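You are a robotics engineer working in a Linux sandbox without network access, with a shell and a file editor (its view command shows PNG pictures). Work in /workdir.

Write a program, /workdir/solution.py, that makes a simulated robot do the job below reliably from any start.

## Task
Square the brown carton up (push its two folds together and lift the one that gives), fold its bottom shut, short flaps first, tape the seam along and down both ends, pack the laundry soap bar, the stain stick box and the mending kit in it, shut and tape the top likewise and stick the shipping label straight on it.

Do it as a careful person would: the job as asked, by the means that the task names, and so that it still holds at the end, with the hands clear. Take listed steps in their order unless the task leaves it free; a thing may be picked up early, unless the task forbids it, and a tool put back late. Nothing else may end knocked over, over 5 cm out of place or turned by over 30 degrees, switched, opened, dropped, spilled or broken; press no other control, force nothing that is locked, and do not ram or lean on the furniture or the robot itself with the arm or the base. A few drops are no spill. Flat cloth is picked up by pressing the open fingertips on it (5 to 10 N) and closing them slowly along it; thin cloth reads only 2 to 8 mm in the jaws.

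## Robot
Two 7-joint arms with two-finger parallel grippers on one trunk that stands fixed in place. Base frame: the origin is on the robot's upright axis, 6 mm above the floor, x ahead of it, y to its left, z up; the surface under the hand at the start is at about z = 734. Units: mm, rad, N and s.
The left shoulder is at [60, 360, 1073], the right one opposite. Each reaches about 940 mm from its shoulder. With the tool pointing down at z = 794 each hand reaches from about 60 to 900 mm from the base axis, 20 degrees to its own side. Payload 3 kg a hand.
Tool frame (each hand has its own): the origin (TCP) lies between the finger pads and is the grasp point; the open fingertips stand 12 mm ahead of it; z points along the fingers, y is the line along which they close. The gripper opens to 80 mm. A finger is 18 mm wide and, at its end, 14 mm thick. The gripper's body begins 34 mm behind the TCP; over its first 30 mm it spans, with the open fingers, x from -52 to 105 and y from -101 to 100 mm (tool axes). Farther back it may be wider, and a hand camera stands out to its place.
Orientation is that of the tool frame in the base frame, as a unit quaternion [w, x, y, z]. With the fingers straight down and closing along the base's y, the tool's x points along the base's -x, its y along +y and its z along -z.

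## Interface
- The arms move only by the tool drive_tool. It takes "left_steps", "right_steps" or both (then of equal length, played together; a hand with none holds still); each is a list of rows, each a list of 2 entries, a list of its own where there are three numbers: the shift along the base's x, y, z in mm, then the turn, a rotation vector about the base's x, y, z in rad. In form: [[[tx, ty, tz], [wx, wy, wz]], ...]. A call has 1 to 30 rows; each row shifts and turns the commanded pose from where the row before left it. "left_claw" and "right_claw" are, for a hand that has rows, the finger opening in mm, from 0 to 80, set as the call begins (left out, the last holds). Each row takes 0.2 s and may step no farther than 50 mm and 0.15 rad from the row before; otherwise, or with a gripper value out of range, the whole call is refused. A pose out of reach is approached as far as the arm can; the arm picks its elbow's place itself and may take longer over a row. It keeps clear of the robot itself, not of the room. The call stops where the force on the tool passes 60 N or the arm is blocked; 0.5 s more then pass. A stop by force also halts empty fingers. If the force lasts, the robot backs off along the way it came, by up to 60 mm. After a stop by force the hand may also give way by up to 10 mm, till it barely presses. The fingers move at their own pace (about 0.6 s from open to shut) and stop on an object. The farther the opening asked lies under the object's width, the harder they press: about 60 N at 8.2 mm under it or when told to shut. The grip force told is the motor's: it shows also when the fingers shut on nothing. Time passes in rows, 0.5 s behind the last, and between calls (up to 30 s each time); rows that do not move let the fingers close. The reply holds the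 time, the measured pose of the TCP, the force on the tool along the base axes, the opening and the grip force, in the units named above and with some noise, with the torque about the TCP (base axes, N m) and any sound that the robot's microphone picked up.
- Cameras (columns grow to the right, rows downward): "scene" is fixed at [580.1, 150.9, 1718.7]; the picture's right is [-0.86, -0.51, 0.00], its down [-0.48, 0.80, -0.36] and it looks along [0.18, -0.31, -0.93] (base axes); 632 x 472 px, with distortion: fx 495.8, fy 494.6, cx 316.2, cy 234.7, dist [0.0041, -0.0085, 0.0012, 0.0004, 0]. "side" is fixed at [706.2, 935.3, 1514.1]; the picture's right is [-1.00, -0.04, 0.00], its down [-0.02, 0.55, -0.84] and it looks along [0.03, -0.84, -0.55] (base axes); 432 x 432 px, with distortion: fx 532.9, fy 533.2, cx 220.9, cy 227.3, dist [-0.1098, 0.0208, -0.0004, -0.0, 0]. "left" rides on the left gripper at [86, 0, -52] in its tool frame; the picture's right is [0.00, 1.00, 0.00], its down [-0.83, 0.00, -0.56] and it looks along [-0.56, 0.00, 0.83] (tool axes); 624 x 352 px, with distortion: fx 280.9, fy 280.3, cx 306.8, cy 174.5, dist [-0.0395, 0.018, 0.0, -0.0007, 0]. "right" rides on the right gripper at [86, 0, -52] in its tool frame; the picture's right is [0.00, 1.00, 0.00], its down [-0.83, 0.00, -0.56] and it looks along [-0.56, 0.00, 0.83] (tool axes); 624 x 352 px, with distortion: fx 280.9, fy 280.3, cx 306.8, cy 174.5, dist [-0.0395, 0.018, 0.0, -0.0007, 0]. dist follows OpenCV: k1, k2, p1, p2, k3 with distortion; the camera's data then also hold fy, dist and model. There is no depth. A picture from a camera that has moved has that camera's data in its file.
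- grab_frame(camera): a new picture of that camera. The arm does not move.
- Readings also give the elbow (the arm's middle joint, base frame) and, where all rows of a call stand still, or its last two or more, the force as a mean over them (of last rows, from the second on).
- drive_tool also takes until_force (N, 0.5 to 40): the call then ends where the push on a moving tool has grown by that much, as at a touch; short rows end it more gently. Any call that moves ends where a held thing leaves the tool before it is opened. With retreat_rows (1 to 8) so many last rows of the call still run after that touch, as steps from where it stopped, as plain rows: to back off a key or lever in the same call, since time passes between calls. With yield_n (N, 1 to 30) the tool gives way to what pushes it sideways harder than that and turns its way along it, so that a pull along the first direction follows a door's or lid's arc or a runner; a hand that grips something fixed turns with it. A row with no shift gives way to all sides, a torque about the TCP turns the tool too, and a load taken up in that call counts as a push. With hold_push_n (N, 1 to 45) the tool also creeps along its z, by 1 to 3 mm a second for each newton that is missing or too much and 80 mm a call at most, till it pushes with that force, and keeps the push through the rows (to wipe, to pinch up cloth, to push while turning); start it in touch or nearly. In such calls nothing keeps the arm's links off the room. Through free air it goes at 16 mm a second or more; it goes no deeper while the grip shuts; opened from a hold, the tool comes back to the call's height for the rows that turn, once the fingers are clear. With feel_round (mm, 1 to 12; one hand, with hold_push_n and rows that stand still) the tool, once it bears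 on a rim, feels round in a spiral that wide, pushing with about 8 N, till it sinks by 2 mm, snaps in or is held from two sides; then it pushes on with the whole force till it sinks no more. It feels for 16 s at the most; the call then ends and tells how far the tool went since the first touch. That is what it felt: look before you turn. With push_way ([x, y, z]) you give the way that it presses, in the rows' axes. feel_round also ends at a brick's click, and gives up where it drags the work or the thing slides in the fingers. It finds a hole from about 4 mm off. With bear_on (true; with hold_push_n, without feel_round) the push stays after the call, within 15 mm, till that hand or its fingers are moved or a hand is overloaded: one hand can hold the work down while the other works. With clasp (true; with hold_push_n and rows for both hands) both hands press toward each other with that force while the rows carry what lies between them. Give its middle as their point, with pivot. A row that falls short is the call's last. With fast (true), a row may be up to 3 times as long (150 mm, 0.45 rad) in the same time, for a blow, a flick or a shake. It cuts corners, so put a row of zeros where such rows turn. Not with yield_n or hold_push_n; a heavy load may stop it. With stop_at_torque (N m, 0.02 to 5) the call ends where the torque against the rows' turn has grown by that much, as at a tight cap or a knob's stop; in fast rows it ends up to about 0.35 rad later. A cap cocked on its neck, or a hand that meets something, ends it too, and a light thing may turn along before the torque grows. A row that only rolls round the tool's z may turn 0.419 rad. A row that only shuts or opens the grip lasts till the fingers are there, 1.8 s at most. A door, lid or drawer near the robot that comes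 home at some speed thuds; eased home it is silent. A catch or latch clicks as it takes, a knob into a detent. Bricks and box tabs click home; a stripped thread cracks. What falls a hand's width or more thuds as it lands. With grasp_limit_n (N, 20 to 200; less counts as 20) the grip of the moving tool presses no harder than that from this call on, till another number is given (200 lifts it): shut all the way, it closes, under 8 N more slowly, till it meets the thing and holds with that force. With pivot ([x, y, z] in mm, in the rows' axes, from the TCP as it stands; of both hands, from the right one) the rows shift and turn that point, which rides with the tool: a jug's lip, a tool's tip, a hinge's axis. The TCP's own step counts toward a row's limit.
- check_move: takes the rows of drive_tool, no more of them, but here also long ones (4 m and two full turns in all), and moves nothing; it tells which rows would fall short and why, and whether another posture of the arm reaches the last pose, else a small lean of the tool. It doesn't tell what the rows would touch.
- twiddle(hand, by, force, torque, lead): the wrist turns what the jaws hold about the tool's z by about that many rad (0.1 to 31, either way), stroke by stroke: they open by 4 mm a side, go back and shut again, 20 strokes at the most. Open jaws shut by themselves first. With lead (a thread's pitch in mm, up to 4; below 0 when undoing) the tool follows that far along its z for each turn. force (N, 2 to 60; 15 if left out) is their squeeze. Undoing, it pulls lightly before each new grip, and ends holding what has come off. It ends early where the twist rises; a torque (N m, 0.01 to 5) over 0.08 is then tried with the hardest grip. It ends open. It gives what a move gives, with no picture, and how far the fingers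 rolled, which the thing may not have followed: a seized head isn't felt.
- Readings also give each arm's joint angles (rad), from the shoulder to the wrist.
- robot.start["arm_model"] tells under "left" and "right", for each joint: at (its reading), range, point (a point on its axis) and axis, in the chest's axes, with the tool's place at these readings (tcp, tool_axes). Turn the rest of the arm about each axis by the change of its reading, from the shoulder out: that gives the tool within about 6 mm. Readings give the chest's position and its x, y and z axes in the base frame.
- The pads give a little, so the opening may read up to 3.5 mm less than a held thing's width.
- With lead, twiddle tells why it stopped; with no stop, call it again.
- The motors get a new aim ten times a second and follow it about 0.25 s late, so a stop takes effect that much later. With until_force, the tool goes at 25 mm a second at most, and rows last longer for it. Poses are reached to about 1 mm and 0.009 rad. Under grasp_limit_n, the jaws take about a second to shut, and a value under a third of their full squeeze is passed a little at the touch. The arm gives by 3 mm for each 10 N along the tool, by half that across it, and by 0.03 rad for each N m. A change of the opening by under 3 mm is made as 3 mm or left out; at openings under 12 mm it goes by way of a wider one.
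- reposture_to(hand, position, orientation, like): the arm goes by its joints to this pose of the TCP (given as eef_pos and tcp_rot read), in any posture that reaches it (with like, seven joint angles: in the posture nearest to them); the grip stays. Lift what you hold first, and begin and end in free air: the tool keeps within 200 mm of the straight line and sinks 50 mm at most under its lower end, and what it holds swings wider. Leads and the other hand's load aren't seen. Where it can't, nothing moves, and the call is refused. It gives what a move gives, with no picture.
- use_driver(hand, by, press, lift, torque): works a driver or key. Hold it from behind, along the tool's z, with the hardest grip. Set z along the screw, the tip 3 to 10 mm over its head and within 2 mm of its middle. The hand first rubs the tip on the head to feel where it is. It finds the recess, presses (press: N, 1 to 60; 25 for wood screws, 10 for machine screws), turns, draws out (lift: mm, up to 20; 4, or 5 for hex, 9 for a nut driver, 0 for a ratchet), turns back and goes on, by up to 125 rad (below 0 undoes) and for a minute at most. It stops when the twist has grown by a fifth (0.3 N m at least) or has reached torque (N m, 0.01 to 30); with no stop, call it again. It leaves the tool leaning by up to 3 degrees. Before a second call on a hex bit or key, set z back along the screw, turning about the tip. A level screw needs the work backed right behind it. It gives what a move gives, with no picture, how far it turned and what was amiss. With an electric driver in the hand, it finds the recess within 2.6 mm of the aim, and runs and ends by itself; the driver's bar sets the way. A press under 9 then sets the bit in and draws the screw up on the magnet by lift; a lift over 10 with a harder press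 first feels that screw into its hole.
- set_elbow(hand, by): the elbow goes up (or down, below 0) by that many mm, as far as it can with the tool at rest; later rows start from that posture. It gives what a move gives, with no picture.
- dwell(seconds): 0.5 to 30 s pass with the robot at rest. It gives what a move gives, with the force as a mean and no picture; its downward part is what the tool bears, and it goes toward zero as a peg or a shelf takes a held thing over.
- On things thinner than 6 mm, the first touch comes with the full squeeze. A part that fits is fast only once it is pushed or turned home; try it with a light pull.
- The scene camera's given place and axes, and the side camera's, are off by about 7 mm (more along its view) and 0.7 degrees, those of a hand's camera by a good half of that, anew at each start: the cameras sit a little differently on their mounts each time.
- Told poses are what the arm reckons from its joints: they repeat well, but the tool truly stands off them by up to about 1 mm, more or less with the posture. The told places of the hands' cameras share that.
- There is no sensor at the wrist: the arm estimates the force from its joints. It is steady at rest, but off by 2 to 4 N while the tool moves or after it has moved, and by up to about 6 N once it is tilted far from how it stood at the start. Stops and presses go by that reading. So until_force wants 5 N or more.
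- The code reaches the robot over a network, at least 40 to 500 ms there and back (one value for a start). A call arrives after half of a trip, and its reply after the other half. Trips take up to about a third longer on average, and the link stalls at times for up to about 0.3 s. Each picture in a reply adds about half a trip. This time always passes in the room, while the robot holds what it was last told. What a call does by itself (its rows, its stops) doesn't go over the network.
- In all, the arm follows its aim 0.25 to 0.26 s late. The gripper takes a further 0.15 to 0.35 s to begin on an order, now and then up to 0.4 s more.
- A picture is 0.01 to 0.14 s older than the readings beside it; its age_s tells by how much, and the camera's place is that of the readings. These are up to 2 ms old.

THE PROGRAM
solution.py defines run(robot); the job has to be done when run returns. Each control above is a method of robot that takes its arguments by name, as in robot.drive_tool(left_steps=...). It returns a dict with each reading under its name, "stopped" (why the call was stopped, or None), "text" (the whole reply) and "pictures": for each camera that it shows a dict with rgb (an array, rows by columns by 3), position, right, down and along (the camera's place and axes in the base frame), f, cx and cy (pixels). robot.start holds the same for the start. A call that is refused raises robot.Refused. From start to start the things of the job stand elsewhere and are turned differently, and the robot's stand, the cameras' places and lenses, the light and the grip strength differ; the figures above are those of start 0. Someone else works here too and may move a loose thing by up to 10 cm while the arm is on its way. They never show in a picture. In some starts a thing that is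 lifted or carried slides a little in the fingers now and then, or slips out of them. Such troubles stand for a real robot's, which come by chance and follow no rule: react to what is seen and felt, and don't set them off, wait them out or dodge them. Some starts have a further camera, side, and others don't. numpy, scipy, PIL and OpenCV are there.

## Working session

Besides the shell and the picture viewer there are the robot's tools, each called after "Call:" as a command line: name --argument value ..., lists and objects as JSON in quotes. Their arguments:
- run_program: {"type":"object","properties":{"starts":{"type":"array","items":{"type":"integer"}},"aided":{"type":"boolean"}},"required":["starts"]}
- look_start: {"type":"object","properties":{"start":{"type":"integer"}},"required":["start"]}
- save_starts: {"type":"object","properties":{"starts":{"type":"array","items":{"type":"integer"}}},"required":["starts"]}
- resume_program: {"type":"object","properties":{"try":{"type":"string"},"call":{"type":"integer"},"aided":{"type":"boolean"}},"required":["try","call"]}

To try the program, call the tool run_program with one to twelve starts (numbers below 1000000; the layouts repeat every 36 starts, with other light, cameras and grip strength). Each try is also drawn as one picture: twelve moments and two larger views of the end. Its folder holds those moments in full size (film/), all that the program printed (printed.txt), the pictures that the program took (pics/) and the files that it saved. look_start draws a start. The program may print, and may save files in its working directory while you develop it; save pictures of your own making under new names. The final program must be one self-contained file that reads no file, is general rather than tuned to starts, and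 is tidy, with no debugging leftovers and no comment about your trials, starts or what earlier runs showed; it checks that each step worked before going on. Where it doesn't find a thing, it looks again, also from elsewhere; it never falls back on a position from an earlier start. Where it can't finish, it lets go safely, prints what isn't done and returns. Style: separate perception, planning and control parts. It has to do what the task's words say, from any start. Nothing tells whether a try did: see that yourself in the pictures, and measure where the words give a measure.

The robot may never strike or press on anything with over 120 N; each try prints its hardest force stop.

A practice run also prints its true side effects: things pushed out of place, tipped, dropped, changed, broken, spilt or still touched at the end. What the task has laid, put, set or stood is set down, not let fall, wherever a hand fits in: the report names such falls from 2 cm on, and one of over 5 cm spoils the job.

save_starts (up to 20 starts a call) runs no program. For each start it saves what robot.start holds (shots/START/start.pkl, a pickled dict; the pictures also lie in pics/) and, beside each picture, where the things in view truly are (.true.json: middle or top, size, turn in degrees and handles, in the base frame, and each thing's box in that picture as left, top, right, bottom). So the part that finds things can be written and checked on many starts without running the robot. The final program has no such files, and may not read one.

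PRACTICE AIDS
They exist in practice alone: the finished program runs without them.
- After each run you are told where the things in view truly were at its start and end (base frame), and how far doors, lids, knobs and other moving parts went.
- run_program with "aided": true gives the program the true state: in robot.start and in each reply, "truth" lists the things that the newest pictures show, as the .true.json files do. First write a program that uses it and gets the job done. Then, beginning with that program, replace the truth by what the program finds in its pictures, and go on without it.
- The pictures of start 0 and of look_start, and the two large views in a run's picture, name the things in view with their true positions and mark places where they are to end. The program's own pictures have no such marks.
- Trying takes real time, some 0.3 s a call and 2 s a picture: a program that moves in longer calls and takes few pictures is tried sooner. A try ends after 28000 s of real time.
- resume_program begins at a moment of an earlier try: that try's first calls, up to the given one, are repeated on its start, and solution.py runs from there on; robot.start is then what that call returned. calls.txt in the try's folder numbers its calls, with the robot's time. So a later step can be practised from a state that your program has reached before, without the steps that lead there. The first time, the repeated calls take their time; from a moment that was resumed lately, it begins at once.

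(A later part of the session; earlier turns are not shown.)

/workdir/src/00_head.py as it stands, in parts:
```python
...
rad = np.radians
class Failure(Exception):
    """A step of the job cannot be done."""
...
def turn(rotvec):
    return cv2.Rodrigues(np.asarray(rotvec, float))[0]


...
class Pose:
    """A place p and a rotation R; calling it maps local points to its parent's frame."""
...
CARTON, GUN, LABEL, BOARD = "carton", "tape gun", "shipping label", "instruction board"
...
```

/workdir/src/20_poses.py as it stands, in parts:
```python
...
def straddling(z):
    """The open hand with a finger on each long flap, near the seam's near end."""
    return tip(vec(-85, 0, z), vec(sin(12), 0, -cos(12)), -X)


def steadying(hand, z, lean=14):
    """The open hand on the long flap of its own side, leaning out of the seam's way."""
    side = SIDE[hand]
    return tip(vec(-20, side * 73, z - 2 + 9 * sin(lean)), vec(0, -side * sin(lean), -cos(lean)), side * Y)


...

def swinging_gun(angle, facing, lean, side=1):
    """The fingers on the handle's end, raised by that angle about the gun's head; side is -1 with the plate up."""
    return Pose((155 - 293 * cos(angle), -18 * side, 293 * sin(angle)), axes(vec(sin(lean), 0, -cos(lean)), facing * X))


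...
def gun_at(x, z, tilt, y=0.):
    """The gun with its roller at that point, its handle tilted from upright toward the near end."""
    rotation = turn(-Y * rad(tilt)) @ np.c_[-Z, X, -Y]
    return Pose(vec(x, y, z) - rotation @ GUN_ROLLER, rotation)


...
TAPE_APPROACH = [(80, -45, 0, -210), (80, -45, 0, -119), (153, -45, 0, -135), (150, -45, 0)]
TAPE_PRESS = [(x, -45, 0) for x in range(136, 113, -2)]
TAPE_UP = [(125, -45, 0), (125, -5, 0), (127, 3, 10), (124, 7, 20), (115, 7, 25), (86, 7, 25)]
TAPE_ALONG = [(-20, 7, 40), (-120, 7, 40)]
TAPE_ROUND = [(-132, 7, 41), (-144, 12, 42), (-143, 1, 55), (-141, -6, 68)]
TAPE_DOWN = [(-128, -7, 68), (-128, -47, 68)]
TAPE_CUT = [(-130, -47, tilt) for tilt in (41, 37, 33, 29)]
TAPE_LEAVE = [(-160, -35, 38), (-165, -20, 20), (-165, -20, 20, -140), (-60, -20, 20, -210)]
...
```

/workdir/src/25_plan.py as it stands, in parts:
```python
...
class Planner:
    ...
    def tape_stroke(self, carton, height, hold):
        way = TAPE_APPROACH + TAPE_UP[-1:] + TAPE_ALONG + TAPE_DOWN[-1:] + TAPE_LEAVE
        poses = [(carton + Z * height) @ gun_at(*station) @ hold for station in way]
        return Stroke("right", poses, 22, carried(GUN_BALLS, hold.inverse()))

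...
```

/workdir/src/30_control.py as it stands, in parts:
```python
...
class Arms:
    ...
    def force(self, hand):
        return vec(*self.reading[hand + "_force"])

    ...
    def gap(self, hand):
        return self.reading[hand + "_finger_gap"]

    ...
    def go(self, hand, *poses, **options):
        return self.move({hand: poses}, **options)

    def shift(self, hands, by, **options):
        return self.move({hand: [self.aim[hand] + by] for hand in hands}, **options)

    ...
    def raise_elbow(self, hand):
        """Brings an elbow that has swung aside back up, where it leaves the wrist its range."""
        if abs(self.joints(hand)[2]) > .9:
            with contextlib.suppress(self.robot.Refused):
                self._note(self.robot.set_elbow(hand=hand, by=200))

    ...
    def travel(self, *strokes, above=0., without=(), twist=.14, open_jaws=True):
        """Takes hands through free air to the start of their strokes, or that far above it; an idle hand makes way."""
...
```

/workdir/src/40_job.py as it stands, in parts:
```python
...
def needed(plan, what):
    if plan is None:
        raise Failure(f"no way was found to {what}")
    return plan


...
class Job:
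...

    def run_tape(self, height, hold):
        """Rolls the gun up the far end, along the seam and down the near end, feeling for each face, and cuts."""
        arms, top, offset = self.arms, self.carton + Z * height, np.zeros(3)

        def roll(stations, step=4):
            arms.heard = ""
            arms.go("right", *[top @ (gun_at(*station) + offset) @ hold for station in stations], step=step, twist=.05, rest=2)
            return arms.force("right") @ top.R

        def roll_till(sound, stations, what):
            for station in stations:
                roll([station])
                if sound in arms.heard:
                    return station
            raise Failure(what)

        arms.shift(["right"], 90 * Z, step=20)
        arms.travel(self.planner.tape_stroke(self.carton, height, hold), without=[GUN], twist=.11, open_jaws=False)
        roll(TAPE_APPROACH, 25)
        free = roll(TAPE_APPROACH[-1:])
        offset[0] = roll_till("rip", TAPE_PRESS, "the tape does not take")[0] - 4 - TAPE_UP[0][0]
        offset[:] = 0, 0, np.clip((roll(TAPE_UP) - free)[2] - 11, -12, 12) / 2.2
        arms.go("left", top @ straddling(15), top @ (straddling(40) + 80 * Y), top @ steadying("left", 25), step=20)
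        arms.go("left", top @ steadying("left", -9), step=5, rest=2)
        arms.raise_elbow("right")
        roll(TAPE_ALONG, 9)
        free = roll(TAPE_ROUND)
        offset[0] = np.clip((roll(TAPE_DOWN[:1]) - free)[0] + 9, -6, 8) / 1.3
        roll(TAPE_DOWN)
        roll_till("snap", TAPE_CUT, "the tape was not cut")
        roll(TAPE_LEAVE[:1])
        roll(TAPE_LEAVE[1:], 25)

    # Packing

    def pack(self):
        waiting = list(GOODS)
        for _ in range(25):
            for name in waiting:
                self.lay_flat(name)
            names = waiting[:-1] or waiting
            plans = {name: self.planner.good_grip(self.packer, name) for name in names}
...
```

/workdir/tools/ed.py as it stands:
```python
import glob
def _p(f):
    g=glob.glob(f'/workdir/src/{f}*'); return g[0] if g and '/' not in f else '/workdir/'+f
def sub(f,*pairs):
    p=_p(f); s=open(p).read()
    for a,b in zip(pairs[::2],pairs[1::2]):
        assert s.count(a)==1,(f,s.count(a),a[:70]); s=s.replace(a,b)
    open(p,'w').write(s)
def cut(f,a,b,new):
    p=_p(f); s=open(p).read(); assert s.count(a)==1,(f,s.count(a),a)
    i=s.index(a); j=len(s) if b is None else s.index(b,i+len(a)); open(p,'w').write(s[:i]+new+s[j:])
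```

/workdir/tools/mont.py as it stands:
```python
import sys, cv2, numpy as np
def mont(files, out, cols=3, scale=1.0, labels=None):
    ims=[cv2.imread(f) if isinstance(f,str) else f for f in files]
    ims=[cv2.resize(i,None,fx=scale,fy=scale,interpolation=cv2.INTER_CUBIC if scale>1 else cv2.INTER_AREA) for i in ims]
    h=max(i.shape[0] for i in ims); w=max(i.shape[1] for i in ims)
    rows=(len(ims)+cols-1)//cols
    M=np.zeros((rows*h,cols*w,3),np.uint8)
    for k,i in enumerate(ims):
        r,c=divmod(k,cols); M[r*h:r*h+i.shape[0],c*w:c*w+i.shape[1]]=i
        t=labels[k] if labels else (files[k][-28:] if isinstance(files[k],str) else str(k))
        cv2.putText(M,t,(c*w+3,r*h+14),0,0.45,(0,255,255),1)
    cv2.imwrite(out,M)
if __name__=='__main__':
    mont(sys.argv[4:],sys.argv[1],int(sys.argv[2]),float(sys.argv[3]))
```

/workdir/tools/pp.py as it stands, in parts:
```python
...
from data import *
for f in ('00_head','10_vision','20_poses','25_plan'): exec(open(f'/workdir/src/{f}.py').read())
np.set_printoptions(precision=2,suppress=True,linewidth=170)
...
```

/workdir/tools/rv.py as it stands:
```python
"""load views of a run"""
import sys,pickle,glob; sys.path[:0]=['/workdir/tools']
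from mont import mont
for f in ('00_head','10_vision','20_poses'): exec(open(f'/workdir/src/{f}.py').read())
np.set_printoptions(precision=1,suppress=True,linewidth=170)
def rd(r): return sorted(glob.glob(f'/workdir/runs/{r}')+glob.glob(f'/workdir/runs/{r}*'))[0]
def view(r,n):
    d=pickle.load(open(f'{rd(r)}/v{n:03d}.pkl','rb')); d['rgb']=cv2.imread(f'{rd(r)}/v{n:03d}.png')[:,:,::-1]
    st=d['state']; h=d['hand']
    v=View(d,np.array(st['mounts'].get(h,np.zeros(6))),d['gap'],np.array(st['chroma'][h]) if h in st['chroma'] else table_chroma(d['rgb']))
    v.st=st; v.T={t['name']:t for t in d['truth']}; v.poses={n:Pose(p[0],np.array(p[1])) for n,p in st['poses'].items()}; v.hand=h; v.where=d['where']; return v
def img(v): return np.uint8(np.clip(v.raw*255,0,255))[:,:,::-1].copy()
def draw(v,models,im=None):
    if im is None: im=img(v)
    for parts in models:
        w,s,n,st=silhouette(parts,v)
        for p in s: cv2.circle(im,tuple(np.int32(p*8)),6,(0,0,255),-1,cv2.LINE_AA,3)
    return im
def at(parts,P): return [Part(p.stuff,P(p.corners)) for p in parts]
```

```bash
cd /workdir && N=34 W=150 ./lg 072_start18 "STEP 5" "tape_cover"
```

```text
=== STEP 5 tape the bottom call 95 real 315s cpu 24s
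[96] 303s _cross |l 548,-237,1037 F0,2,2 |r 380,-600,1071 F-1,1,2
[97] 306s travel |l 548,-237,1037 F0,2,2 |r 380,-601,1071 F-2,1,2
[98] 308s hold_flaps_shut |l 548,-238,957 F-0,1,8
[99] 310s hold_flaps_shut |l 548,-239,943 F-3,2,19 g79.2
[100] 314s _cross |r 664,-614,860 F0,1,2 g55.9
[101] 315s travel |r 664,-614,861 F0,1,2 g55.9
[102] snap<grip_gun PIC right carto:630,-326,877/-1/t90 bb=90 fb=90 lb=91 rb=90 bw=92 lw=88
     track tape gun -> None 
     find tape gun -> 700.7,-589.5,10.6 
[103] 318s grip_gun |r 664,-615,771 F-0,2,0 g55.9
[104] 320s jaws |r 664,-615,771 F0,3,1 g21.9/19.4
[105] 322s run_tape |r 663,-616,860 F0,0,-4 g21.9/20.3
[106] 329s _cross |r 740,-459,1059 F1,1,-3 g21.9/19.7
[107] 330s _cross |r 743,-453,1067 F0,-0,-4 g21.9/20.3
[108] 331s travel |r 743,-452,1067 F0,-0,-4 g21.9/19.8
[109] 332s travel |r 743,-450,1067 F0,-0,-5 g21.9/20.0
[110] 336s roll |r 817,-241,1066 F-0,0,-5 g21.9/20.3
[111] 338s roll |r 817,-242,1066 F-0,0,-5 g21.9/20.1
[112] 340s roll |r 803,-241,1066 F0,-0,-4 g21.9/20.0
[113] 341s roll |r 802,-241,1067 F2,-0,-3 g21.9/20.0
[114] 343s roll |r 799,-241,1066 F3,-0,-4 g22.1/19.9
[115] 344s roll |r 798,-240,1066 F4,-0,-4 g22.3/19.9
[116] 345s roll |r 795,-241,1066 F3,0,-4 g22.4/20.6
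[117] 347s roll |r 793,-241,1066 F3,0,-4 g22.6/20.0
[118] 348s roll |r 791,-241,1066 F3,0,-3 g22.8/20.3
[119] 350s roll |r 789,-241,1066 F3,1,-3 g23.0/20.9
[120] 351s roll |r 787,-241,1066 F3,0,-3 g23.1/20.3
[121] 352s roll |r 785,-241,1066 F3,0,-2 g23.3/19.9
[122] 354s roll |r 784,-241,1066 F4,0,-3 g23.5/19.8
[123] 355s roll |r 781,-241,1066 F4,0,-3 g23.8/19.2
  !! Failure the tape does not take
[124] 361s _cross |r 666,-615,821 F2,1,-2 g21.9/20.2
[125] 363s travel |r 665,-615,822 F0,1,-2 g21.9/19.9
```

```bash
cd /workdir && N=44 W=130 ./lg 073_start21 "STEP 5" "tape_cover" | grep -v "_cross\|travel"; grep tape_cover runs/073_start21/log.txt;  ./build from=072_start18:4 last=5
```

```text
=== STEP 5 tape the bottom call 113 real 72s cpu 9s
[116] 349s hold_flaps_shut |l 452,-284,959 F0,-0,6
[117] 352s hold_flaps_shut |l 452,-285,946 F0,1,22 g78.4
[120] snap<grip_gun PIC right carto:505,-172,880/-160/t90 bb=90 fb=90 lb=93 rb=91 bw=91 rw=89
     track tape gun -> 666.7,-650.5,6.5 
[121] 359s grip_gun |r 630,-673,773 F-1,0,1 g56.0
[122] 361s jaws |r 630,-673,774 F-1,0,2 g22.0/21.8
[123] 362s run_tape |r 629,-673,863 F2,-0,-4 g22.0/21.9
[126] 374s roll |r 704,-188,1071 F3,-2,-3 g22.0/21.8
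[127] 376s roll |r 704,-188,1070 F3,-2,-3 g22.0/21.6
[128] 378s roll |r 691,-192,1070 F4,-2,-5 g22.0/22.1
[129] 379s roll |r 690,-193,1071 F5,-0,-4 g22.0/22.8
[130] 380s roll |r 688,-194,1070 F7,1,-5 g22.0/22.1
[131] 382s roll |r 687,-194,1071 F8,1,-5 g22.1/21.7
[132] 383s roll |r 684,-195,1070 F9,-0,-4 g22.4/22.1 heard: rip
[133] 390s roll |r 614,-222,1122 F9,-1,-1 g22.2/22.0 heard: rip, rip
[134] 394s roll |r 570,-238,1122 F5,-1,3 g23.0/21.6 heard: rip
[135] 398s run_tape |l 488,-187,970 F-2,-0,-0
[136] 401s run_tape |l 488,-190,946 F-1,2,20
[137] 408s roll |r 337,-327,1100 F6,-3,2 g23.1/21.9 heard: rip, rip, rip, rip
[138] 408s roll |r 336,-328,1100 F6,-2,3 g23.1/22.1
[139] 415s roll |r 262,-356,1034 F4,-2,-4 g22.5/21.9
[140] 417s roll |r 255,-358,1024 F4,-2,-4 g22.5/22.0
[141] 419s roll |r 267,-353,1024 F-0,-3,-3 g23.5/22.3 heard: rip
[142] 422s roll |r 270,-352,983 F2,-2,-2 g24.3/22.3 heard: rip
[143] 428s roll |r 327,-330,1043 F5,-4,-4 g24.3/22.0
[144] 430s roll |r 336,-326,1050 F-0,-3,0 g24.3/21.7
[145] 432s roll |r 346,-323,1056 F-3,-6,2 g24.3/22.1
[146] 434s roll |r 357,-318,1061 F-4,-4,5 g25.0/21.8
  !! Failure the tape was not cut
[150] 446s set_down |r 628,-673,787 F1,0,-3 g22.0/21.7
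[151] 448s set_down |r 629,-674,775 F-2,-0,0 g22.0/22.4
[152] 450s jaws |r 629,-674,775 F-0,-0,-1 g56.0
[153] 451s set_down |r 630,-673,861 F0,0,-1 g56.0
[154] 453s tape  |l 488,-188,1025 F-2,0,-2
     tape_cover -> (1.00 1.00 1.00) 
resume 072_start18 call 72
```

```bash
cd /workdir && grep -n "^\[14[6-9]\]" runs/073_start21/log.txt | cut -c1-170; grep -n "^\[15[5-9]\]\|^\[16" runs/073_start21/log.txt | grep PIC | cut -c1-100; cat tools/ends.py | head -30
```

```text
64:[146] 434s roll<roll_till  |r 357,-318,1061 F-4,-4,5 g25.0/21.8 q-0.7,-0.2,0.3,2.6,0.9,1.9,0.0
66:[147] 439s _cross<travel  |r 629,-672,1124 F-1,0,-5 g22.0/21.3 q-0.7,0.2,0.2,1.8,0.2,1.0,-0.7 heard: snap
67:[148] 441s _reposture<_cross repost |r 629,-673,1123 F-0,-1,-4 g22.0/22.0 q-0.2,0.2,-0.4,1.8,0.3,1.0,-0.8
68:[149] 444s travel<set_down  |r 628,-673,822 F0,0,-4 g22.0/22.2 q-0.3,0.6,-0.2,2.0,0.6,0.4,-1.1
76:[157] snap<look PIC left carto:505,-172,880/-160/t90 soap:496,2,760/-180 stick:488,76,761/-10 kit
77:[158] snap<look PIC right carto:505,-172,880/-160/t90 soap:496,2,760/-180 stick:488,76,761/-10 ki
81:[161] snap<look PIC right carto:505,-172,880/-160/t90 soap:496,2,760/-180 stick:488,76,761/-10 ki
85:[165] snap<look PIC right carto:505,-172,880/-160/t90 soap:496,2,760/-180 stick:488,76,761/-10 ki
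"""ends.py run:n[:h] ... -> rectified visible end walls and top"""
import sys; sys.path[:0]=['/workdir/tools']
from rv import *
def rect(v,C,h):
    out=[]
    for s in (-1,1):
        g=C(np.stack(np.meshgrid([s*124.],np.arange(-95,95,1.),np.arange(h+8,h-112,-1.),indexing='ij'),-1)[0].transpose(1,0,2))
        im=np.uint8(np.clip(v.at(v.raw,g),0,1)**.6*255)[:,:,::-1].copy()
        if s*C.local(v.camera.p)[0]>135:
            d=C.R[:,0]*s; cv2.putText(im,f'{v.n} {np.degrees(np.arctan2(d[1],d[0])):.0f}',(2,12),0,.45,(0,255,255),1); out.append(im)
    return out
ims=[]
for a in sys.argv[1:]:
    r,n,*h=a.split(':'); v=view(r,int(n)); v.n=n; h=float(h[0]) if h else SHUT_HEIGHT
    t=v.T['brown carton']; y=rad(t['yaw']); P=v.poses[CARTON]
    cs=[flat(t['centre'][0]-s*87*np.sin(y),t['centre'][1]+s*87*np.cos(y),v.st['table'],y) for s in (1,-1)]
    ims+=rect(v,min(cs,key=lambda c:np.linalg.norm(c.p-P.p)),h)
while len(ims)%6: ims.append(0*ims[0])
cv2.imwrite('/tmp/m.png',np.vstack([np.hstack(ims[k:k+6]) for k in range(0,len(ims),6)]))
```

View /workdir/runs/073_start21/film.png

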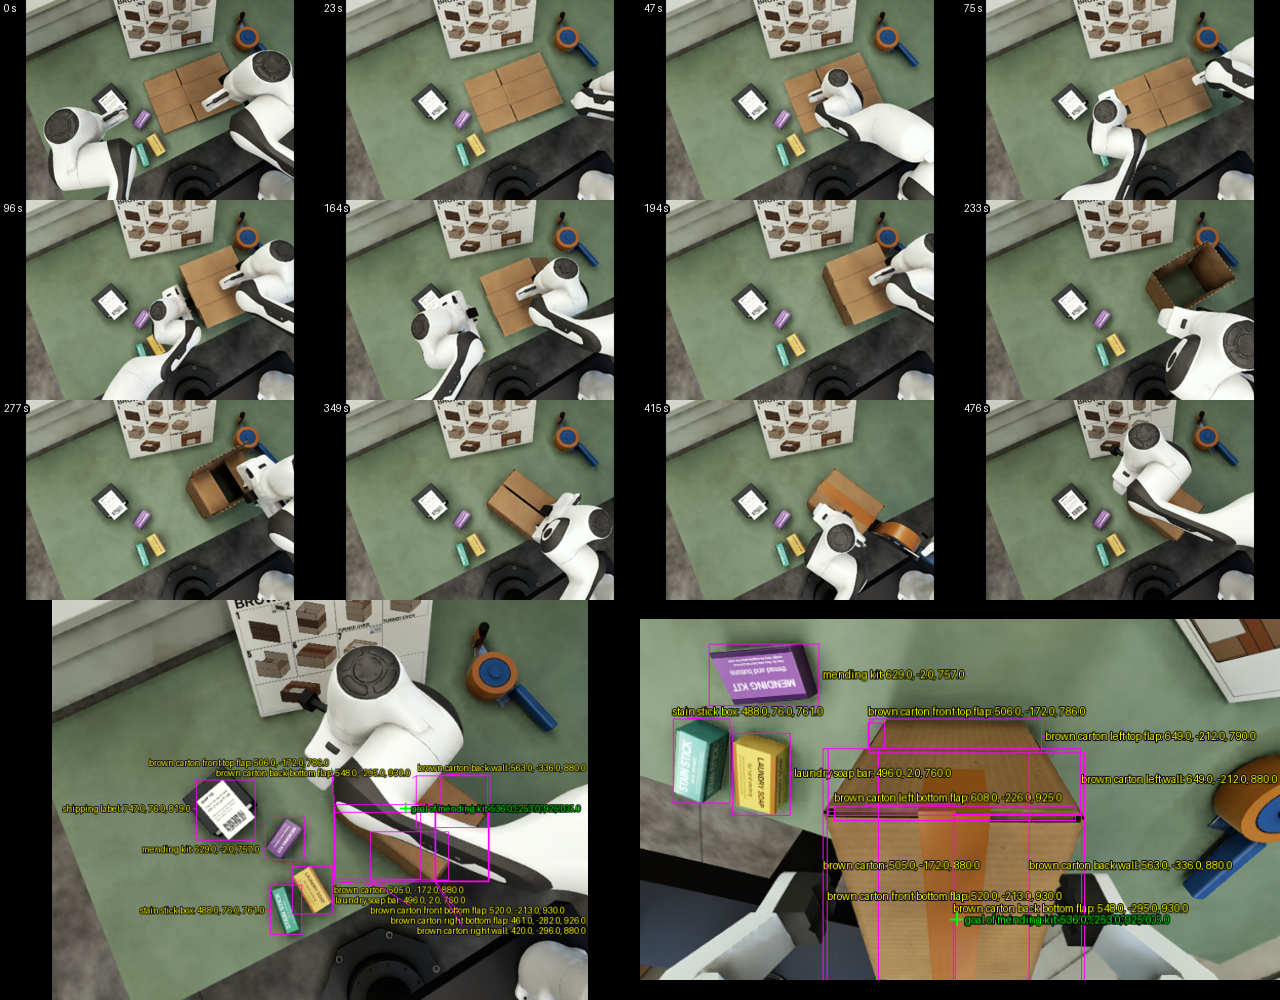

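```bash
cd /workdir && cat > /tmp/e.py <<'E'
from ed import *
sub('40_job','''        roll(TAPE_DOWN)
        roll_till("snap", TAPE_CUT, "the tape was not cut")
''','''        roll(TAPE_DOWN)
        hold = pried(hold, arms.gap("right") - gap)
        roll_till("snap", TAPE_CUT)
''','''        def roll_till(sound, stations, what):
            for station in stations:
                roll([station])
                if sound in arms.heard:
                    return station
            raise Failure(what)

''','''        def roll_till(sound, stations):
            for station in stations:
                roll([station])
                if sound in arms.heard:
                    return station
            return None

''','''roll_till("rip", TAPE_PRESS, "the tape does not take")[0]''','''needed(roll_till("rip", TAPE_PRESS), "make the tape take")[0]''',
'''        arms, top, offset = self.arms, self.carton + Z * height, np.zeros(3)
''','''        arms, top, offset, gap = self.arms, self.carton + Z * height, np.zeros(3), self.arms.gap("right")
''')
sub('20_poses','''def swinging_gun(''','''def pried(hold, widening):
    """The hold on the gun after the near end has turned its handle between the fingers and opened them that much."""
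    return Pose(hold.p, turn(Z * widening / 18) @ hold.R)


def swinging_gun(''','''TAPE_CUT = [(-130, -47, tilt) for tilt in (41, 37, 33, 29)]''','''TAPE_CUT = [(-130, -47, 41), (-129, -47, 37), (-126, -46, 35), (-122, -44, 33)]''')
E
./py /tmp/e.py; ./build from=072_start18:4 last=5
```

```text
resume 072_start18 call 72
```

Call:
resume_program --try "072_start18" --call 72 --aided true

```text
start 18: the program ran to its end; ended at 656 s after 188 calls; force stops 0; side effects: none; picture: runs/074_start18/film.png
truly, at the start (base frame, mm): brown carton middle [677.0, -153.0, 742.0], turned -90.0 degrees; laundry soap bar middle [595.0, 46.0, 758.0], turned 0.0 degrees; brown carton inside top [632.0, -154.0, 829.0], turned -90.0 degrees; stain stick box middle [595.0, 126.0, 759.0], turned 0.0 degrees; mending kit middle [703.0, 74.0, 755.0], turned 86.0 degrees; shipping label middle [805.0, 102.0, 816.0], turned -90.0 degrees; brown carton back bottom flap middle [584.0, -324.0, 752.0], turned to 0.0 degrees (shut 90.0, open 0.0); brown carton back wall middle [678.0, -323.0, 752.0], turned to 178.0 degrees (shut 90.0, open 0.0); brown carton front bottom flap middle [583.0, -154.0, 742.0], turned to 0.0 degrees (shut 90.0, open 0.0); brown carton left bottom flap middle [586.0, -119.0, 749.0], turned to 0.0 degrees (shut 90.0, open 0.0); brown carton left wall middle [676.0, -118.0, 749.0], turned to 2.0 degrees (shut 90.0, open 0.0); brown carton back top flap middle [772.0, -323.0, 752.0], turned to 0.0 degrees (shut 90.0, open 0.0); brown carton front top flap middle [770.0, -153.0, 742.0], turned to 0.0 degrees (shut 90.0, open 0.0); brown carton left top flap middle [766.0, -118.0, 749.0], turned to 0.0 degrees (shut 90.0, open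 0.0); blue tape gun middle [704.0, -589.0, 770.0], turned 10.0 degrees; label feeder middle [831.0, 103.0, 778.0], turned -90.0 degrees
truly, at the end (base frame, mm): brown carton middle [603.0, -208.0, 877.0], turned -15.0 degrees; laundry soap bar middle [595.0, 46.0, 758.0], turned 0.0 degrees; brown carton inside top [626.0, -124.0, 922.0], turned -15.0 degrees; stain stick box middle [595.0, 126.0, 759.0], turned 0.0 degrees; mending kit middle [703.0, 74.0, 755.0], turned 86.0 degrees; shipping label middle [805.0, 102.0, 816.0], turned -90.0 degrees; brown carton right bottom flap middle [705.0, -143.0, 924.0], turned to 90.4 degrees (shut 90.0, open 0.0); brown carton right wall middle [747.0, -156.0, 877.0], turned to 87.7 degrees (shut 90.0, open 0.0); brown carton back bottom flap middle [646.0, -75.0, 954.0], turned to 53.4 degrees (shut 90.0, open 0.0); brown carton front bottom flap middle [612.0, -174.0, 954.0], turned to 53.4 degrees (shut 90.0, open 0.0); brown carton back wall middle [655.0, -42.0, 877.0], turned to 92.3 degrees (shut 90.0, open 0.0); brown carton right top flap middle [747.0, -156.0, 787.0], turned to 0.0 degrees (shut 90.0, open 0.0); brown carton left bottom flap middle [553.0, -106.0, 923.0], turned to 90.7 degrees (shut 90.0, open 0.0); brown carton back top flap middle [654.0, -42.0, 783.0], turned to 0.9 degrees (shut 90.0, open 0.0); brown carton front top flap middle [604.0, -207.0, 783.0], turned to 1.1 degrees (shut 90.0, open 0.0); brown carton left wall middle [511.0, -93.0, 877.0], turned to 87.7 degrees (shut 90.0, open 0.0)
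truly, parts that move: brown carton back bottom flap turns from 90 (shut) to 0 (open) degrees: 0 at the start, -0.3 to 90.3 on the way, 53.4 at the end; brown carton back wall turns from 90 (shut) to 0 (open) degrees: 178 at the start, 45 to 178 on the way, 92.3 at the end; brown carton front bottom flap turns from 90 (shut) to 0 (open) degrees: 0 at the start, -0.4 to 90.3 on the way, 53.4 at the end; brown carton left bottom flap turns from 90 (shut) to 0 (open) degrees: 0 at the start, 0 to 151.1 on the way, 90.7 at the end; brown carton left wall turns from 90 (shut) to 0 (open) degrees: 2 at the start, 2 to 135 on the way, 87.7 at the end; brown carton back top flap turns from 90 (shut) to 0 (open) degrees: 0 at the start, -0.3 to 2 on the way, 0.9 at the end; brown carton front top flap turns from 90 (shut) to 0 (open) degrees: 0 at the start, -1.1 to 2.9 on the way, 1.1 at the end; brown carton left top flap turns from 90 (shut) to 0 (open) degrees: 0 at the start, 0 to 0 on the way, -0 at the end
FAILED step 5 call 260: Failure the tape does not cover the seam and both ends sim 656s real 480s
```

```bash
cd /workdir && N=54 W=130 ./lg $(./last) "STEP 5" "tape_cover" | grep -v "_cross\|travel\|PIC"
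```

```text
=== STEP 5 tape the bottom call 95 real 79s cpu 9s
[98] 309s hold_flaps_shut |l 545,-102,956 F-0,2,8
[99] 312s hold_flaps_shut |l 545,-103,943 F-6,3,25 g79.1
     track tape gun -> 700.0,-589.5,10.2 
[103] 319s grip_gun |r 664,-614,770 F-1,1,1 g55.9
[104] 321s jaws |r 664,-614,771 F-2,2,2 g21.9/20.2
[105] 323s run_tape |r 664,-614,860 F2,1,-4 g21.9/20.2
[108] 335s roll |r 805,-172,1065 F0,-1,-4 g21.9/19.6
[109] 336s roll |r 805,-172,1065 F0,-1,-4 g21.9/20.4
[110] 338s roll |r 792,-169,1065 F1,-1,-2 g21.9/20.0
[111] 340s roll |r 790,-169,1066 F2,-1,-2 g21.9/20.0
[112] 341s roll |r 788,-169,1065 F3,-1,-2 g21.9/19.0
[113] 342s roll |r 787,-168,1066 F2,-0,-3 g22.3/19.8
[114] 344s roll |r 785,-168,1065 F2,-0,-3 g22.4/20.5
[115] 345s roll |r 783,-167,1065 F2,-1,-2 g22.4/20.5
[116] 346s roll |r 781,-167,1065 F3,-1,-2 g22.8/20.1
[117] 348s roll |r 779,-166,1065 F3,-1,-2 g23.0/20.3
[118] 349s roll |r 777,-166,1065 F3,-1,-2 g23.1/19.6
[119] 351s roll |r 775,-166,1065 F3,-1,-3 g23.3/20.4
[120] 352s roll |r 774,-165,1065 F3,-1,-2 g23.5/20.4
[121] 354s roll |r 772,-165,1066 F4,-1,-3 g23.6/20.4
  !! Failure no way was found to make the tape take
[125] 364s set_down |r 664,-614,784 F1,1,-3 g21.9/19.9
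[126] 366s set_down |r 664,-614,771 F1,-0,2 g21.9/19.8
[127] 368s jaws |r 664,-615,771 F1,-0,2 g55.9
[128] 370s set_down |r 665,-614,858 F1,2,2 g55.9
[129] 372s tape  |l 544,-102,1020 F0,0,0
     fit_standing -> (628.9,-124.6,-15.4 1.54 []) 
     tape_cover -> (0.50 0.00 0.00) 
```

```bash
cd /workdir && cat > /tmp/e.py <<'E'
from ed import *
import re
s=open('/workdir/src/40_job.py').read()
a=s.index('    def run_tape('); b=s.index('    # Packing')
s=s[:a]+'''    def run_tape(self, height, hold):
        """Rolls the gun up the far end, along the seam and down the near end, feeling for each face, and cuts.

        Pressing on an end turns the handle between weak fingers, so the hand twists ahead by as much.
        """
        arms, top, gap = self.arms, self.carton + Z * height, self.arms.gap("right")

        def roll(stations, offset=0 * X, twist=0., step=4):
            arms.heard = ""
            way = [top @ (gun_at(*station) + offset) @ twisted(hold, twist) for station in stations]
            arms.go("right", *way, step=step, twist=.05, rest=2)
            return arms.force("right") @ top.R

        def pried():
            return np.degrees((arms.gap("right") - gap) / 20)

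        arms.shift(["right"], 90 * Z, step=20)
        arms.travel(self.planner.tape_stroke(self.carton, height, hold), without=[GUN], twist=.11, open_jaws=False)
        roll(TAPE_APPROACH, step=25)
        free = roll(TAPE_APPROACH[-1:])
        for twist in TAPE_TWISTS:
            roll(TAPE_UP[:1], twist=-twist)
            if "rip" in arms.heard:
                break
        else:
            raise Failure("the tape does not take")
        roll(TAPE_UP, twist=-1.4 * twist - .5)
        twist = pried()
        offset = Z * np.clip((roll(TAPE_OVER) - free)[2] - 11, -12, 12) / 2.2
        arms.go("left", top @ straddling(15), top @ (straddling(40) + 80 * Y), top @ steadying("left", 25), step=20)
        arms.go("left", top @ steadying("left", -9), step=5, rest=2)
        arms.raise_elbow("right")
        roll(TAPE_ALONG, offset, step=9)
        free = roll(TAPE_ROUND, offset)
        offset[0] = np.clip((roll(TAPE_DOWN[:1], offset, twist) - free)[0] + 9, -6, 8) / 1.3
        roll(TAPE_DOWN, offset, twist)
        twist = pried()
        for station in TAPE_CUT:
            roll([station], offset, twist)
            if "snap" in arms.heard:
                break
        roll(TAPE_LEAVE[:1], offset)
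        roll(TAPE_LEAVE[1:], step=25)

'''+s[b:]
open('/workdir/src/40_job.py','w').write(s)
sub('20_poses','''def pried(hold, widening):
    """The hold on the gun after the near end has turned its handle between the fingers and opened them that much."""
    return Pose(hold.p, turn(Z * widening / 18) @ hold.R)
''','''def twisted(hold, angle):
    return Pose(hold.p, turn(Z * rad(angle)) @ hold.R)
''','''TAPE_PRESS = [(x, -45, 0) for x in range(136, 113, -2)]
TAPE_UP = [(125, -45, 0), (125, -5, 0), (127, 3, 10), (124, 7, 20), (115, 7, 25), (86, 7, 25)]
TAPE_ALONG = [(-20, 7, 40), (-120, 7, 40)]
''','''TAPE_TWISTS = (0, .7, 1.4, 2.1, 2.8, 3.6, 4.5, 6, 8, 10, 12, 15, 18)
TAPE_UP = [(136, -45, 0), (136, -5, 0)]
TAPE_OVER = [(127, 3, 10), (124, 7, 20), (115, 7, 25), (86, 7, 25)]
TAPE_ALONG = [(-20, 7, 30), (-120, 7, 36)]
''')
E
./py /tmp/e.py; ./build from=074_start18:5 last=5
```

```text
resume 074_start18 call 95
```

Call:
resume_program --try "074_start18" --call 95 --aided true

```text
start 18: the program ran to its end; ended at 641 s after 147 calls; force stops 0; side effects: none; picture: runs/075_start18/film.png
truly, at the start (base frame, mm): brown carton middle [677.0, -153.0, 742.0], turned -90.0 degrees; laundry soap bar middle [595.0, 46.0, 758.0], turned 0.0 degrees; brown carton inside top [632.0, -154.0, 829.0], turned -90.0 degrees; stain stick box middle [595.0, 126.0, 759.0], turned 0.0 degrees; mending kit middle [703.0, 74.0, 755.0], turned 86.0 degrees; shipping label middle [805.0, 102.0, 816.0], turned -90.0 degrees; brown carton back bottom flap middle [584.0, -324.0, 752.0], turned to 0.0 degrees (shut 90.0, open 0.0); brown carton back wall middle [678.0, -323.0, 752.0], turned to 178.0 degrees (shut 90.0, open 0.0); brown carton front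 bottom flap middle [583.0, -154.0, 742.0], turned to 0.0 degrees (shut 90.0, open 0.0); brown carton left bottom flap middle [586.0, -119.0, 749.0], turned to 0.0 degrees (shut 90.0, open 0.0); brown carton left wall middle [676.0, -118.0, 749.0], turned to 2.0 degrees (shut 90.0, open 0.0); brown carton back top flap middle [772.0, -323.0, 752.0], turned to 0.0 degrees (shut 90.0, open 0.0); brown carton front top flap middle [770.0, -153.0, 742.0], turned to 0.0 degrees (shut 90.0, open 0.0); brown carton left top flap middle [766.0, -118.0, 749.0], turned to 0.0 degrees (shut 90.0, open 0.0); blue tape gun middle [704.0, -589.0, 770.0], turned 10.0 degrees; label feeder middle [831.0, 103.0, 778.0], turned -90.0 degrees
truly, at the end (base frame, mm): brown carton middle [557.0, -175.0, 877.0], turned -13.0 degrees; laundry soap bar middle [595.0, 46.0, 758.0], turned 0.0 degrees; brown carton inside top [576.0, -90.0, 922.0], turned -13.0 degrees; stain stick box middle [595.0, 126.0, 759.0], turned 0.0 degrees; mending kit middle [703.0, 74.0, 755.0], turned 86.0 degrees; shipping label middle [805.0, 102.0, 816.0], turned -90.0 degrees; brown carton right wall middle [698.0, -118.0, 877.0], turned to 87.7 degrees (shut 90.0, open 0.0); brown carton right bottom flap middle [656.0, -107.0, 924.0], turned to 90.4 degrees (shut 90.0, open 0.0); blue tape gun middle [612.0, -270.0, 828.0], turned -68.0 degrees; brown carton front bottom flap middle [566.0, -133.0, 928.0], turned to 90.3 degrees (shut 90.0, open 0.0); brown carton right top flap middle [698.0, -118.0, 787.0], turned to 0.0 degrees (shut 90.0, open 0.0); brown carton back bottom flap middle [592.0, -49.0, 928.0], turned to 90.3 degrees (shut 90.0, open 0.0); brown carton front top flap middle [557.0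, -175.0, 783.0], turned to -0.4 degrees (shut 90.0, open 0.0); brown carton back wall middle [602.0, -7.0, 877.0], turned to 92.3 degrees (shut 90.0, open 0.0); brown carton left bottom flap middle [502.0, -75.0, 923.0], turned to 90.6 degrees (shut 90.0, open 0.0); leaflet middle [1056.0, -236.0, 873.0], turned -90.0 degrees
truly, parts that move: brown carton back bottom flap turns from 90 (shut) to 0 (open) degrees: 0 at the start, -0.3 to 90.3 on the way, 90.3 at the end; brown carton back wall turns from 90 (shut) to 0 (open) degrees: 178 at the start, 90 to 178 on the way, 92.3 at the end; brown carton front bottom flap turns from 90 (shut) to 0 (open) degrees: 0 at the start, -0.4 to 90.3 on the way, 90.3 at the end; brown carton left bottom flap turns from 90 (shut) to 0 (open) degrees: 0 at the start, 0 to 90.8 on the way, 90.6 at the end; brown carton left wall turns from 90 (shut) to 0 (open) degrees: 2 at the start, 2 to 90 on the way, 87.7 at the end; brown carton back top flap turns from 90 (shut) to 0 (open) degrees: 0 at the start, -1.2 to 2.4 on the way, 1.9 at the end; brown carton front top flap turns from 90 (shut) to 0 (open) degrees: 0 at the start, -1.1 to 3 on the way, -0.4 at the end; brown carton left top flap turns from 90 (shut) to 0 (open) degrees: 0 at the start, 0 to 0 on the way, -0 at the end
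FAILED step 5 call 242: Failure no way was found to shift the tape gun sim 641s real 370s
```

```bash
cd /workdir && N=60 W=100 ./lg $(./last) "STEP 5" "tape_cover" | grep "roll\|cover\|!!"
```

```text
[109] 336s roll |r 803,-173,1066 F0,0,-4 g21.9/20.1
[110] 338s roll |r 803,-173,1066 F0,0,-4 g21.9/19.7
[111] 340s roll |r 790,-170,1067 F2,-1,-4 g21.9/20.2
[112] 341s roll |r 791,-170,1067 F2,-2,-4 g21.9/19.6
[113] 342s roll |r 790,-170,1067 F3,-1,-4 g22.1/19.2
[114] 344s roll |r 790,-170,1067 F3,-1,-4 g22.3/20.0
[115] 345s roll |r 791,-170,1067 F2,-1,-4 g22.6/19.9
[116] 347s roll |r 790,-170,1066 F3,-1,-4 g22.8/20.5
[117] 348s roll |r 791,-170,1066 F3,-1,-4 g23.1/19.6
[118] 349s roll |r 790,-170,1066 F3,-0,-4 g23.6/20.1
[119] 351s roll |r 790,-170,1067 F3,-1,-4 g24.5/20.3
[120] 352s roll |r 790,-170,1067 F4,-0,-2 g25.2/20.1
[121] 354s roll |r 790,-170,1067 F4,-1,-3 g25.8/20.0
[122] 355s roll |r 791,-170,1067 F3,-0,-2 g27.0/19.7 heard: rip
[123] 359s roll |r 791,-170,1107 F3,-1,-4 g30.3/20.1 heard: rip
[124] 366s roll |r 683,-139,1116 F4,-1,-2 g24.0/20.1 heard: rip
[125] 368s roll |r 666,-135,1117 F4,-4,-2 g25.7/20.2
[128] 382s roll |r 434,-72,1100 F1,1,1 g26.4/20.1 heard: rip, snap
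[129] 389s roll |r 353,-50,1039 F1,-1,1 g25.3/20.0
[130] 391s roll |r 342,-48,1019 F-1,-0,-2 g25.2/20.4
[131] 394s roll |r 354,-51,1017 F0,0,-4 g21.9/19.7
[132] 398s roll |r 360,-53,978 F-1,0,-4 g21.9/20.3
[133] 403s roll |r 418,-68,1040 F-1,1,3 g33.8/20.8
[134] 405s roll |r 429,-71,1046 F-0,2,5 g34.7/20.1
[135] 407s roll |r 437,-74,1050 F0,2,4 g35.4/20.0
[136] 409s roll |r 447,-77,1054 F0,0,3 g35.5/20.1
[137] 413s roll |r 396,-62,1055 F1,0,-1 g33.2/20.1
[138] 418s roll |r 484,-304,1092 F1,-2,-4 g22.1/19.9
```

```bash
cd /workdir && N=260 W=110 ./lg $(./last) "^.12[56]" "ZZZ" | grep "roll\|cover\|!!\|run_tape\|fit_st\|find_f" | sed -n '2,3p;15,75p'; ./py tools/ends.py 075:$(grep -m1 -B12 tape_cover runs/075_start18/log.txt | grep PIC | tail -2 | head -1 | sed 's/^.\([0-9]*\).*/\1/'):189 >/dev/null 2>&1; grep -m1 -B14 tape_cover runs/075_start18/log.txt | grep PIC | cut -c1-30
```

```text
[126] 372s run_tape |l 630,-46,967 F1,-0,0 heard: snap
[127] 375s run_tape |l 629,-47,944 F-4,2,20
     fit_standing -> (572.4,-106.4,-16.2 1.22 []) 
     tape_cover -> (0.08 0.00 1.00) 
[170] 486s run_tape |r 687,-611,860 F0,-0,-3 g21.9/19.9
  !! Slipped stopped in row 14 (right hand): the held thing left the tool; the commanded pose is now th
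     find_fallen tape gun -> 683.3,-414.3,-37.0 
     find_fallen tape gun -> 682.7,-414.0,-37.2 
     fit_standing -> (572.8,-106.3,-16.0 1.66 []) 
     tape_cover -> (0.08 0.00 1.00) 
[203] 562s run_tape |r 637,-402,860 F-0,-1,-4 g21.9/20.1
[207] 576s roll |r 748,-156,1066 F-0,1,-5 g21.9/19.9
[208] 577s roll |r 748,-156,1066 F-0,1,-5 g21.9/20.5
[209] 579s roll |r 735,-152,1067 F2,-0,-3 g21.9/19.9
[210] 580s roll |r 735,-152,1066 F3,0,-3 g21.9/20.0
[211] 582s roll |r 735,-152,1066 F4,-0,-4 g22.3/20.2
[212] 583s roll |r 735,-152,1066 F4,-1,-4 g22.4/20.0
[213] 585s roll |r 735,-152,1066 F4,-0,-5 g22.8/19.8
[214] 586s roll |r 735,-152,1066 F3,0,-5 g23.0/19.9
[215] 587s roll |r 735,-153,1066 F5,-1,-5 g23.1/19.9
[216] 589s roll |r 734,-152,1066 F5,-1,-5 g23.6/19.9
[217] 590s roll |r 735,-152,1066 F4,-1,-5 g24.5/20.1
[218] 592s roll |r 735,-152,1066 F4,-1,-4 g25.2/20.3
[219] 593s roll |r 735,-152,1066 F4,-1,-4 g26.0/19.9
[220] 594s roll |r 735,-153,1066 F4,-1,-5 g27.4/19.5
[221] 596s roll |r 735,-152,1066 F2,1,-4 g28.7/20.5
  !! Failure the tape does not take
  !! Slipped stopped in row 10 (right hand): the held thing left the tool; the commanded pose is now th
     find_fallen tape gun -> 730.9,-120.3,74.6 
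     find_fallen tape gun -> None 
     find_fallen tape gun -> 774.4,-258.3,21.1 
     find_fallen tape gun -> 562.0,41.8,-31.0 
  !! Failure no way was found to shift the tape gun
[149] snap<look PIC left carto
[150] snap<look PIC right cart
[153] snap<look PIC right cart
[156] snap<look PIC right cart
```

```bash
cd /workdir && grep PIC runs/075_start18/log.txt | tail -5 | cut -c1-20; grep -A40 "!! Slip" runs/072_start3/log.txt | grep PIC | cut -c1-20 | head -4; a=$(grep PIC runs/075_start18/log.txt | tail -4 | sed 's/^.\([0-9]*\).*/runs\/075_start18\/v\1.png/'); b=$(grep -A40 "!! Slip" runs/072_start3/log.txt | grep PIC | head -2| sed 's/^.\([0-9]*\).*/runs\/072_start3\/v\1.png/'); ./py tools/mont.py /tmp/m.png 3 .7 $a $b; grep -n "^def \|^class \|^[A-Z_]* = " src/10_vision.py | cut -c1-110
```

```text
[229] snap<look PIC 
[232] snap<look PIC 
[235] snap<look PIC 
[238] snap<look PIC 
[242] snap<look PIC 
[174] snap<look PIC 
[177] snap<look PIC 
[180] snap<look PIC 
[183] snap<look PIC 
6:TABLE_CHROMA = vec(-.11, -.25)
8:HUES = {"table": (68, 146, .09), "brown": (8, 42, .30), "amber": (36, 42, .6), "yellow": (42, 64, .33),
10:EVIDENCE = {
26:def table_chroma(rgb):
34:class View:
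114:def sample(image, pixels):
120:def coverage(parts, views):
137:def search(model, guesses, steps, views):
156:def silhouette(parts, view):
184:def find_edges(view, spots, normals, stuffs, reach):
202:def fit(model, values, spreads, views, reaches=(9, 5, 3)):
225:def placed(parts, values, table):
230:def good_parts(name):
235:def flat_carton_parts():
244:def tube_parts(angle):
252:def standing_parts(height, skew, long_flaps=(), short_flaps=()):
262:GUN_HANDLE = Part("blue", block((-153, -22), (-28, -8), (13, 45)))
263:GUN_ROLL = Part("roll", drum(*GUN_HUB[:2], 53.5, (5, 53)))
264:GUN_PARTS = [GUN_HANDLE, GUN_ROLL, Part("blue", drum(*GUN_HUB[:2], 37, [GUN_HUB[2]]))]
265:LABEL_PART = Part("label", block((-LABEL_LONG / 2, LABEL_LONG / 2), (-LABEL_WIDE / 2, LABEL_WIDE / 2), [0]
266:FEEDER_PARTS = [Part("label", LABEL_PART.corners + Z * FEEDER_HEIGHT),
268:PARTS = {CARTON: flat_carton_parts(), GUN: GUN_PARTS, LABEL: FEEDER_PARTS, **{name: good_parts(name) for n
271:def lying(down, parts):
279:FALLEN = {SOAP: [lying(Y, PARTS[SOAP]), lying(X, PARTS[SOAP])],
286:def locate(parts, guesses, views, table, step=8., least=.45):
301:def guesses_at(points, anchor, yaws):
306:def find_flat_carton(views, table):
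313:CLUES = {SOAP: ({"yellow": 20}, 0 * X, range(0, 180, 20)),
320:def sightings(views, colour, z, possible):
325:def find(name, views, table, possible):
334:def find_fallen(name, views, table, possible):
354:def ground_map(views, colour, points):
360:def ground_grid(table):
364:def find_table_top(views, table):
373:def find_board(views, table):
395:def in_sight(name, pose, views):
400:def track(name, pose, views):
406:def filled(parts, views):
411:def close_up(name, pose, view, lifted):
424:def held_label(root, views):
434:def laid_label(views, carton):
440:def calibrate(views, mounts, carton, table, height_doubt):
453:def fit_tube(views, pose):
468:def fit_standing(views, pose, height, long_flaps, short_flaps):
482:def short_flap_angle(views, pose, height, side):
495:def tape_cover(views, carton, height):
511:def morph(image, operation, width):
515:def patches(mask, grid):
521:def seen_in_carton(name, view, carton):
```

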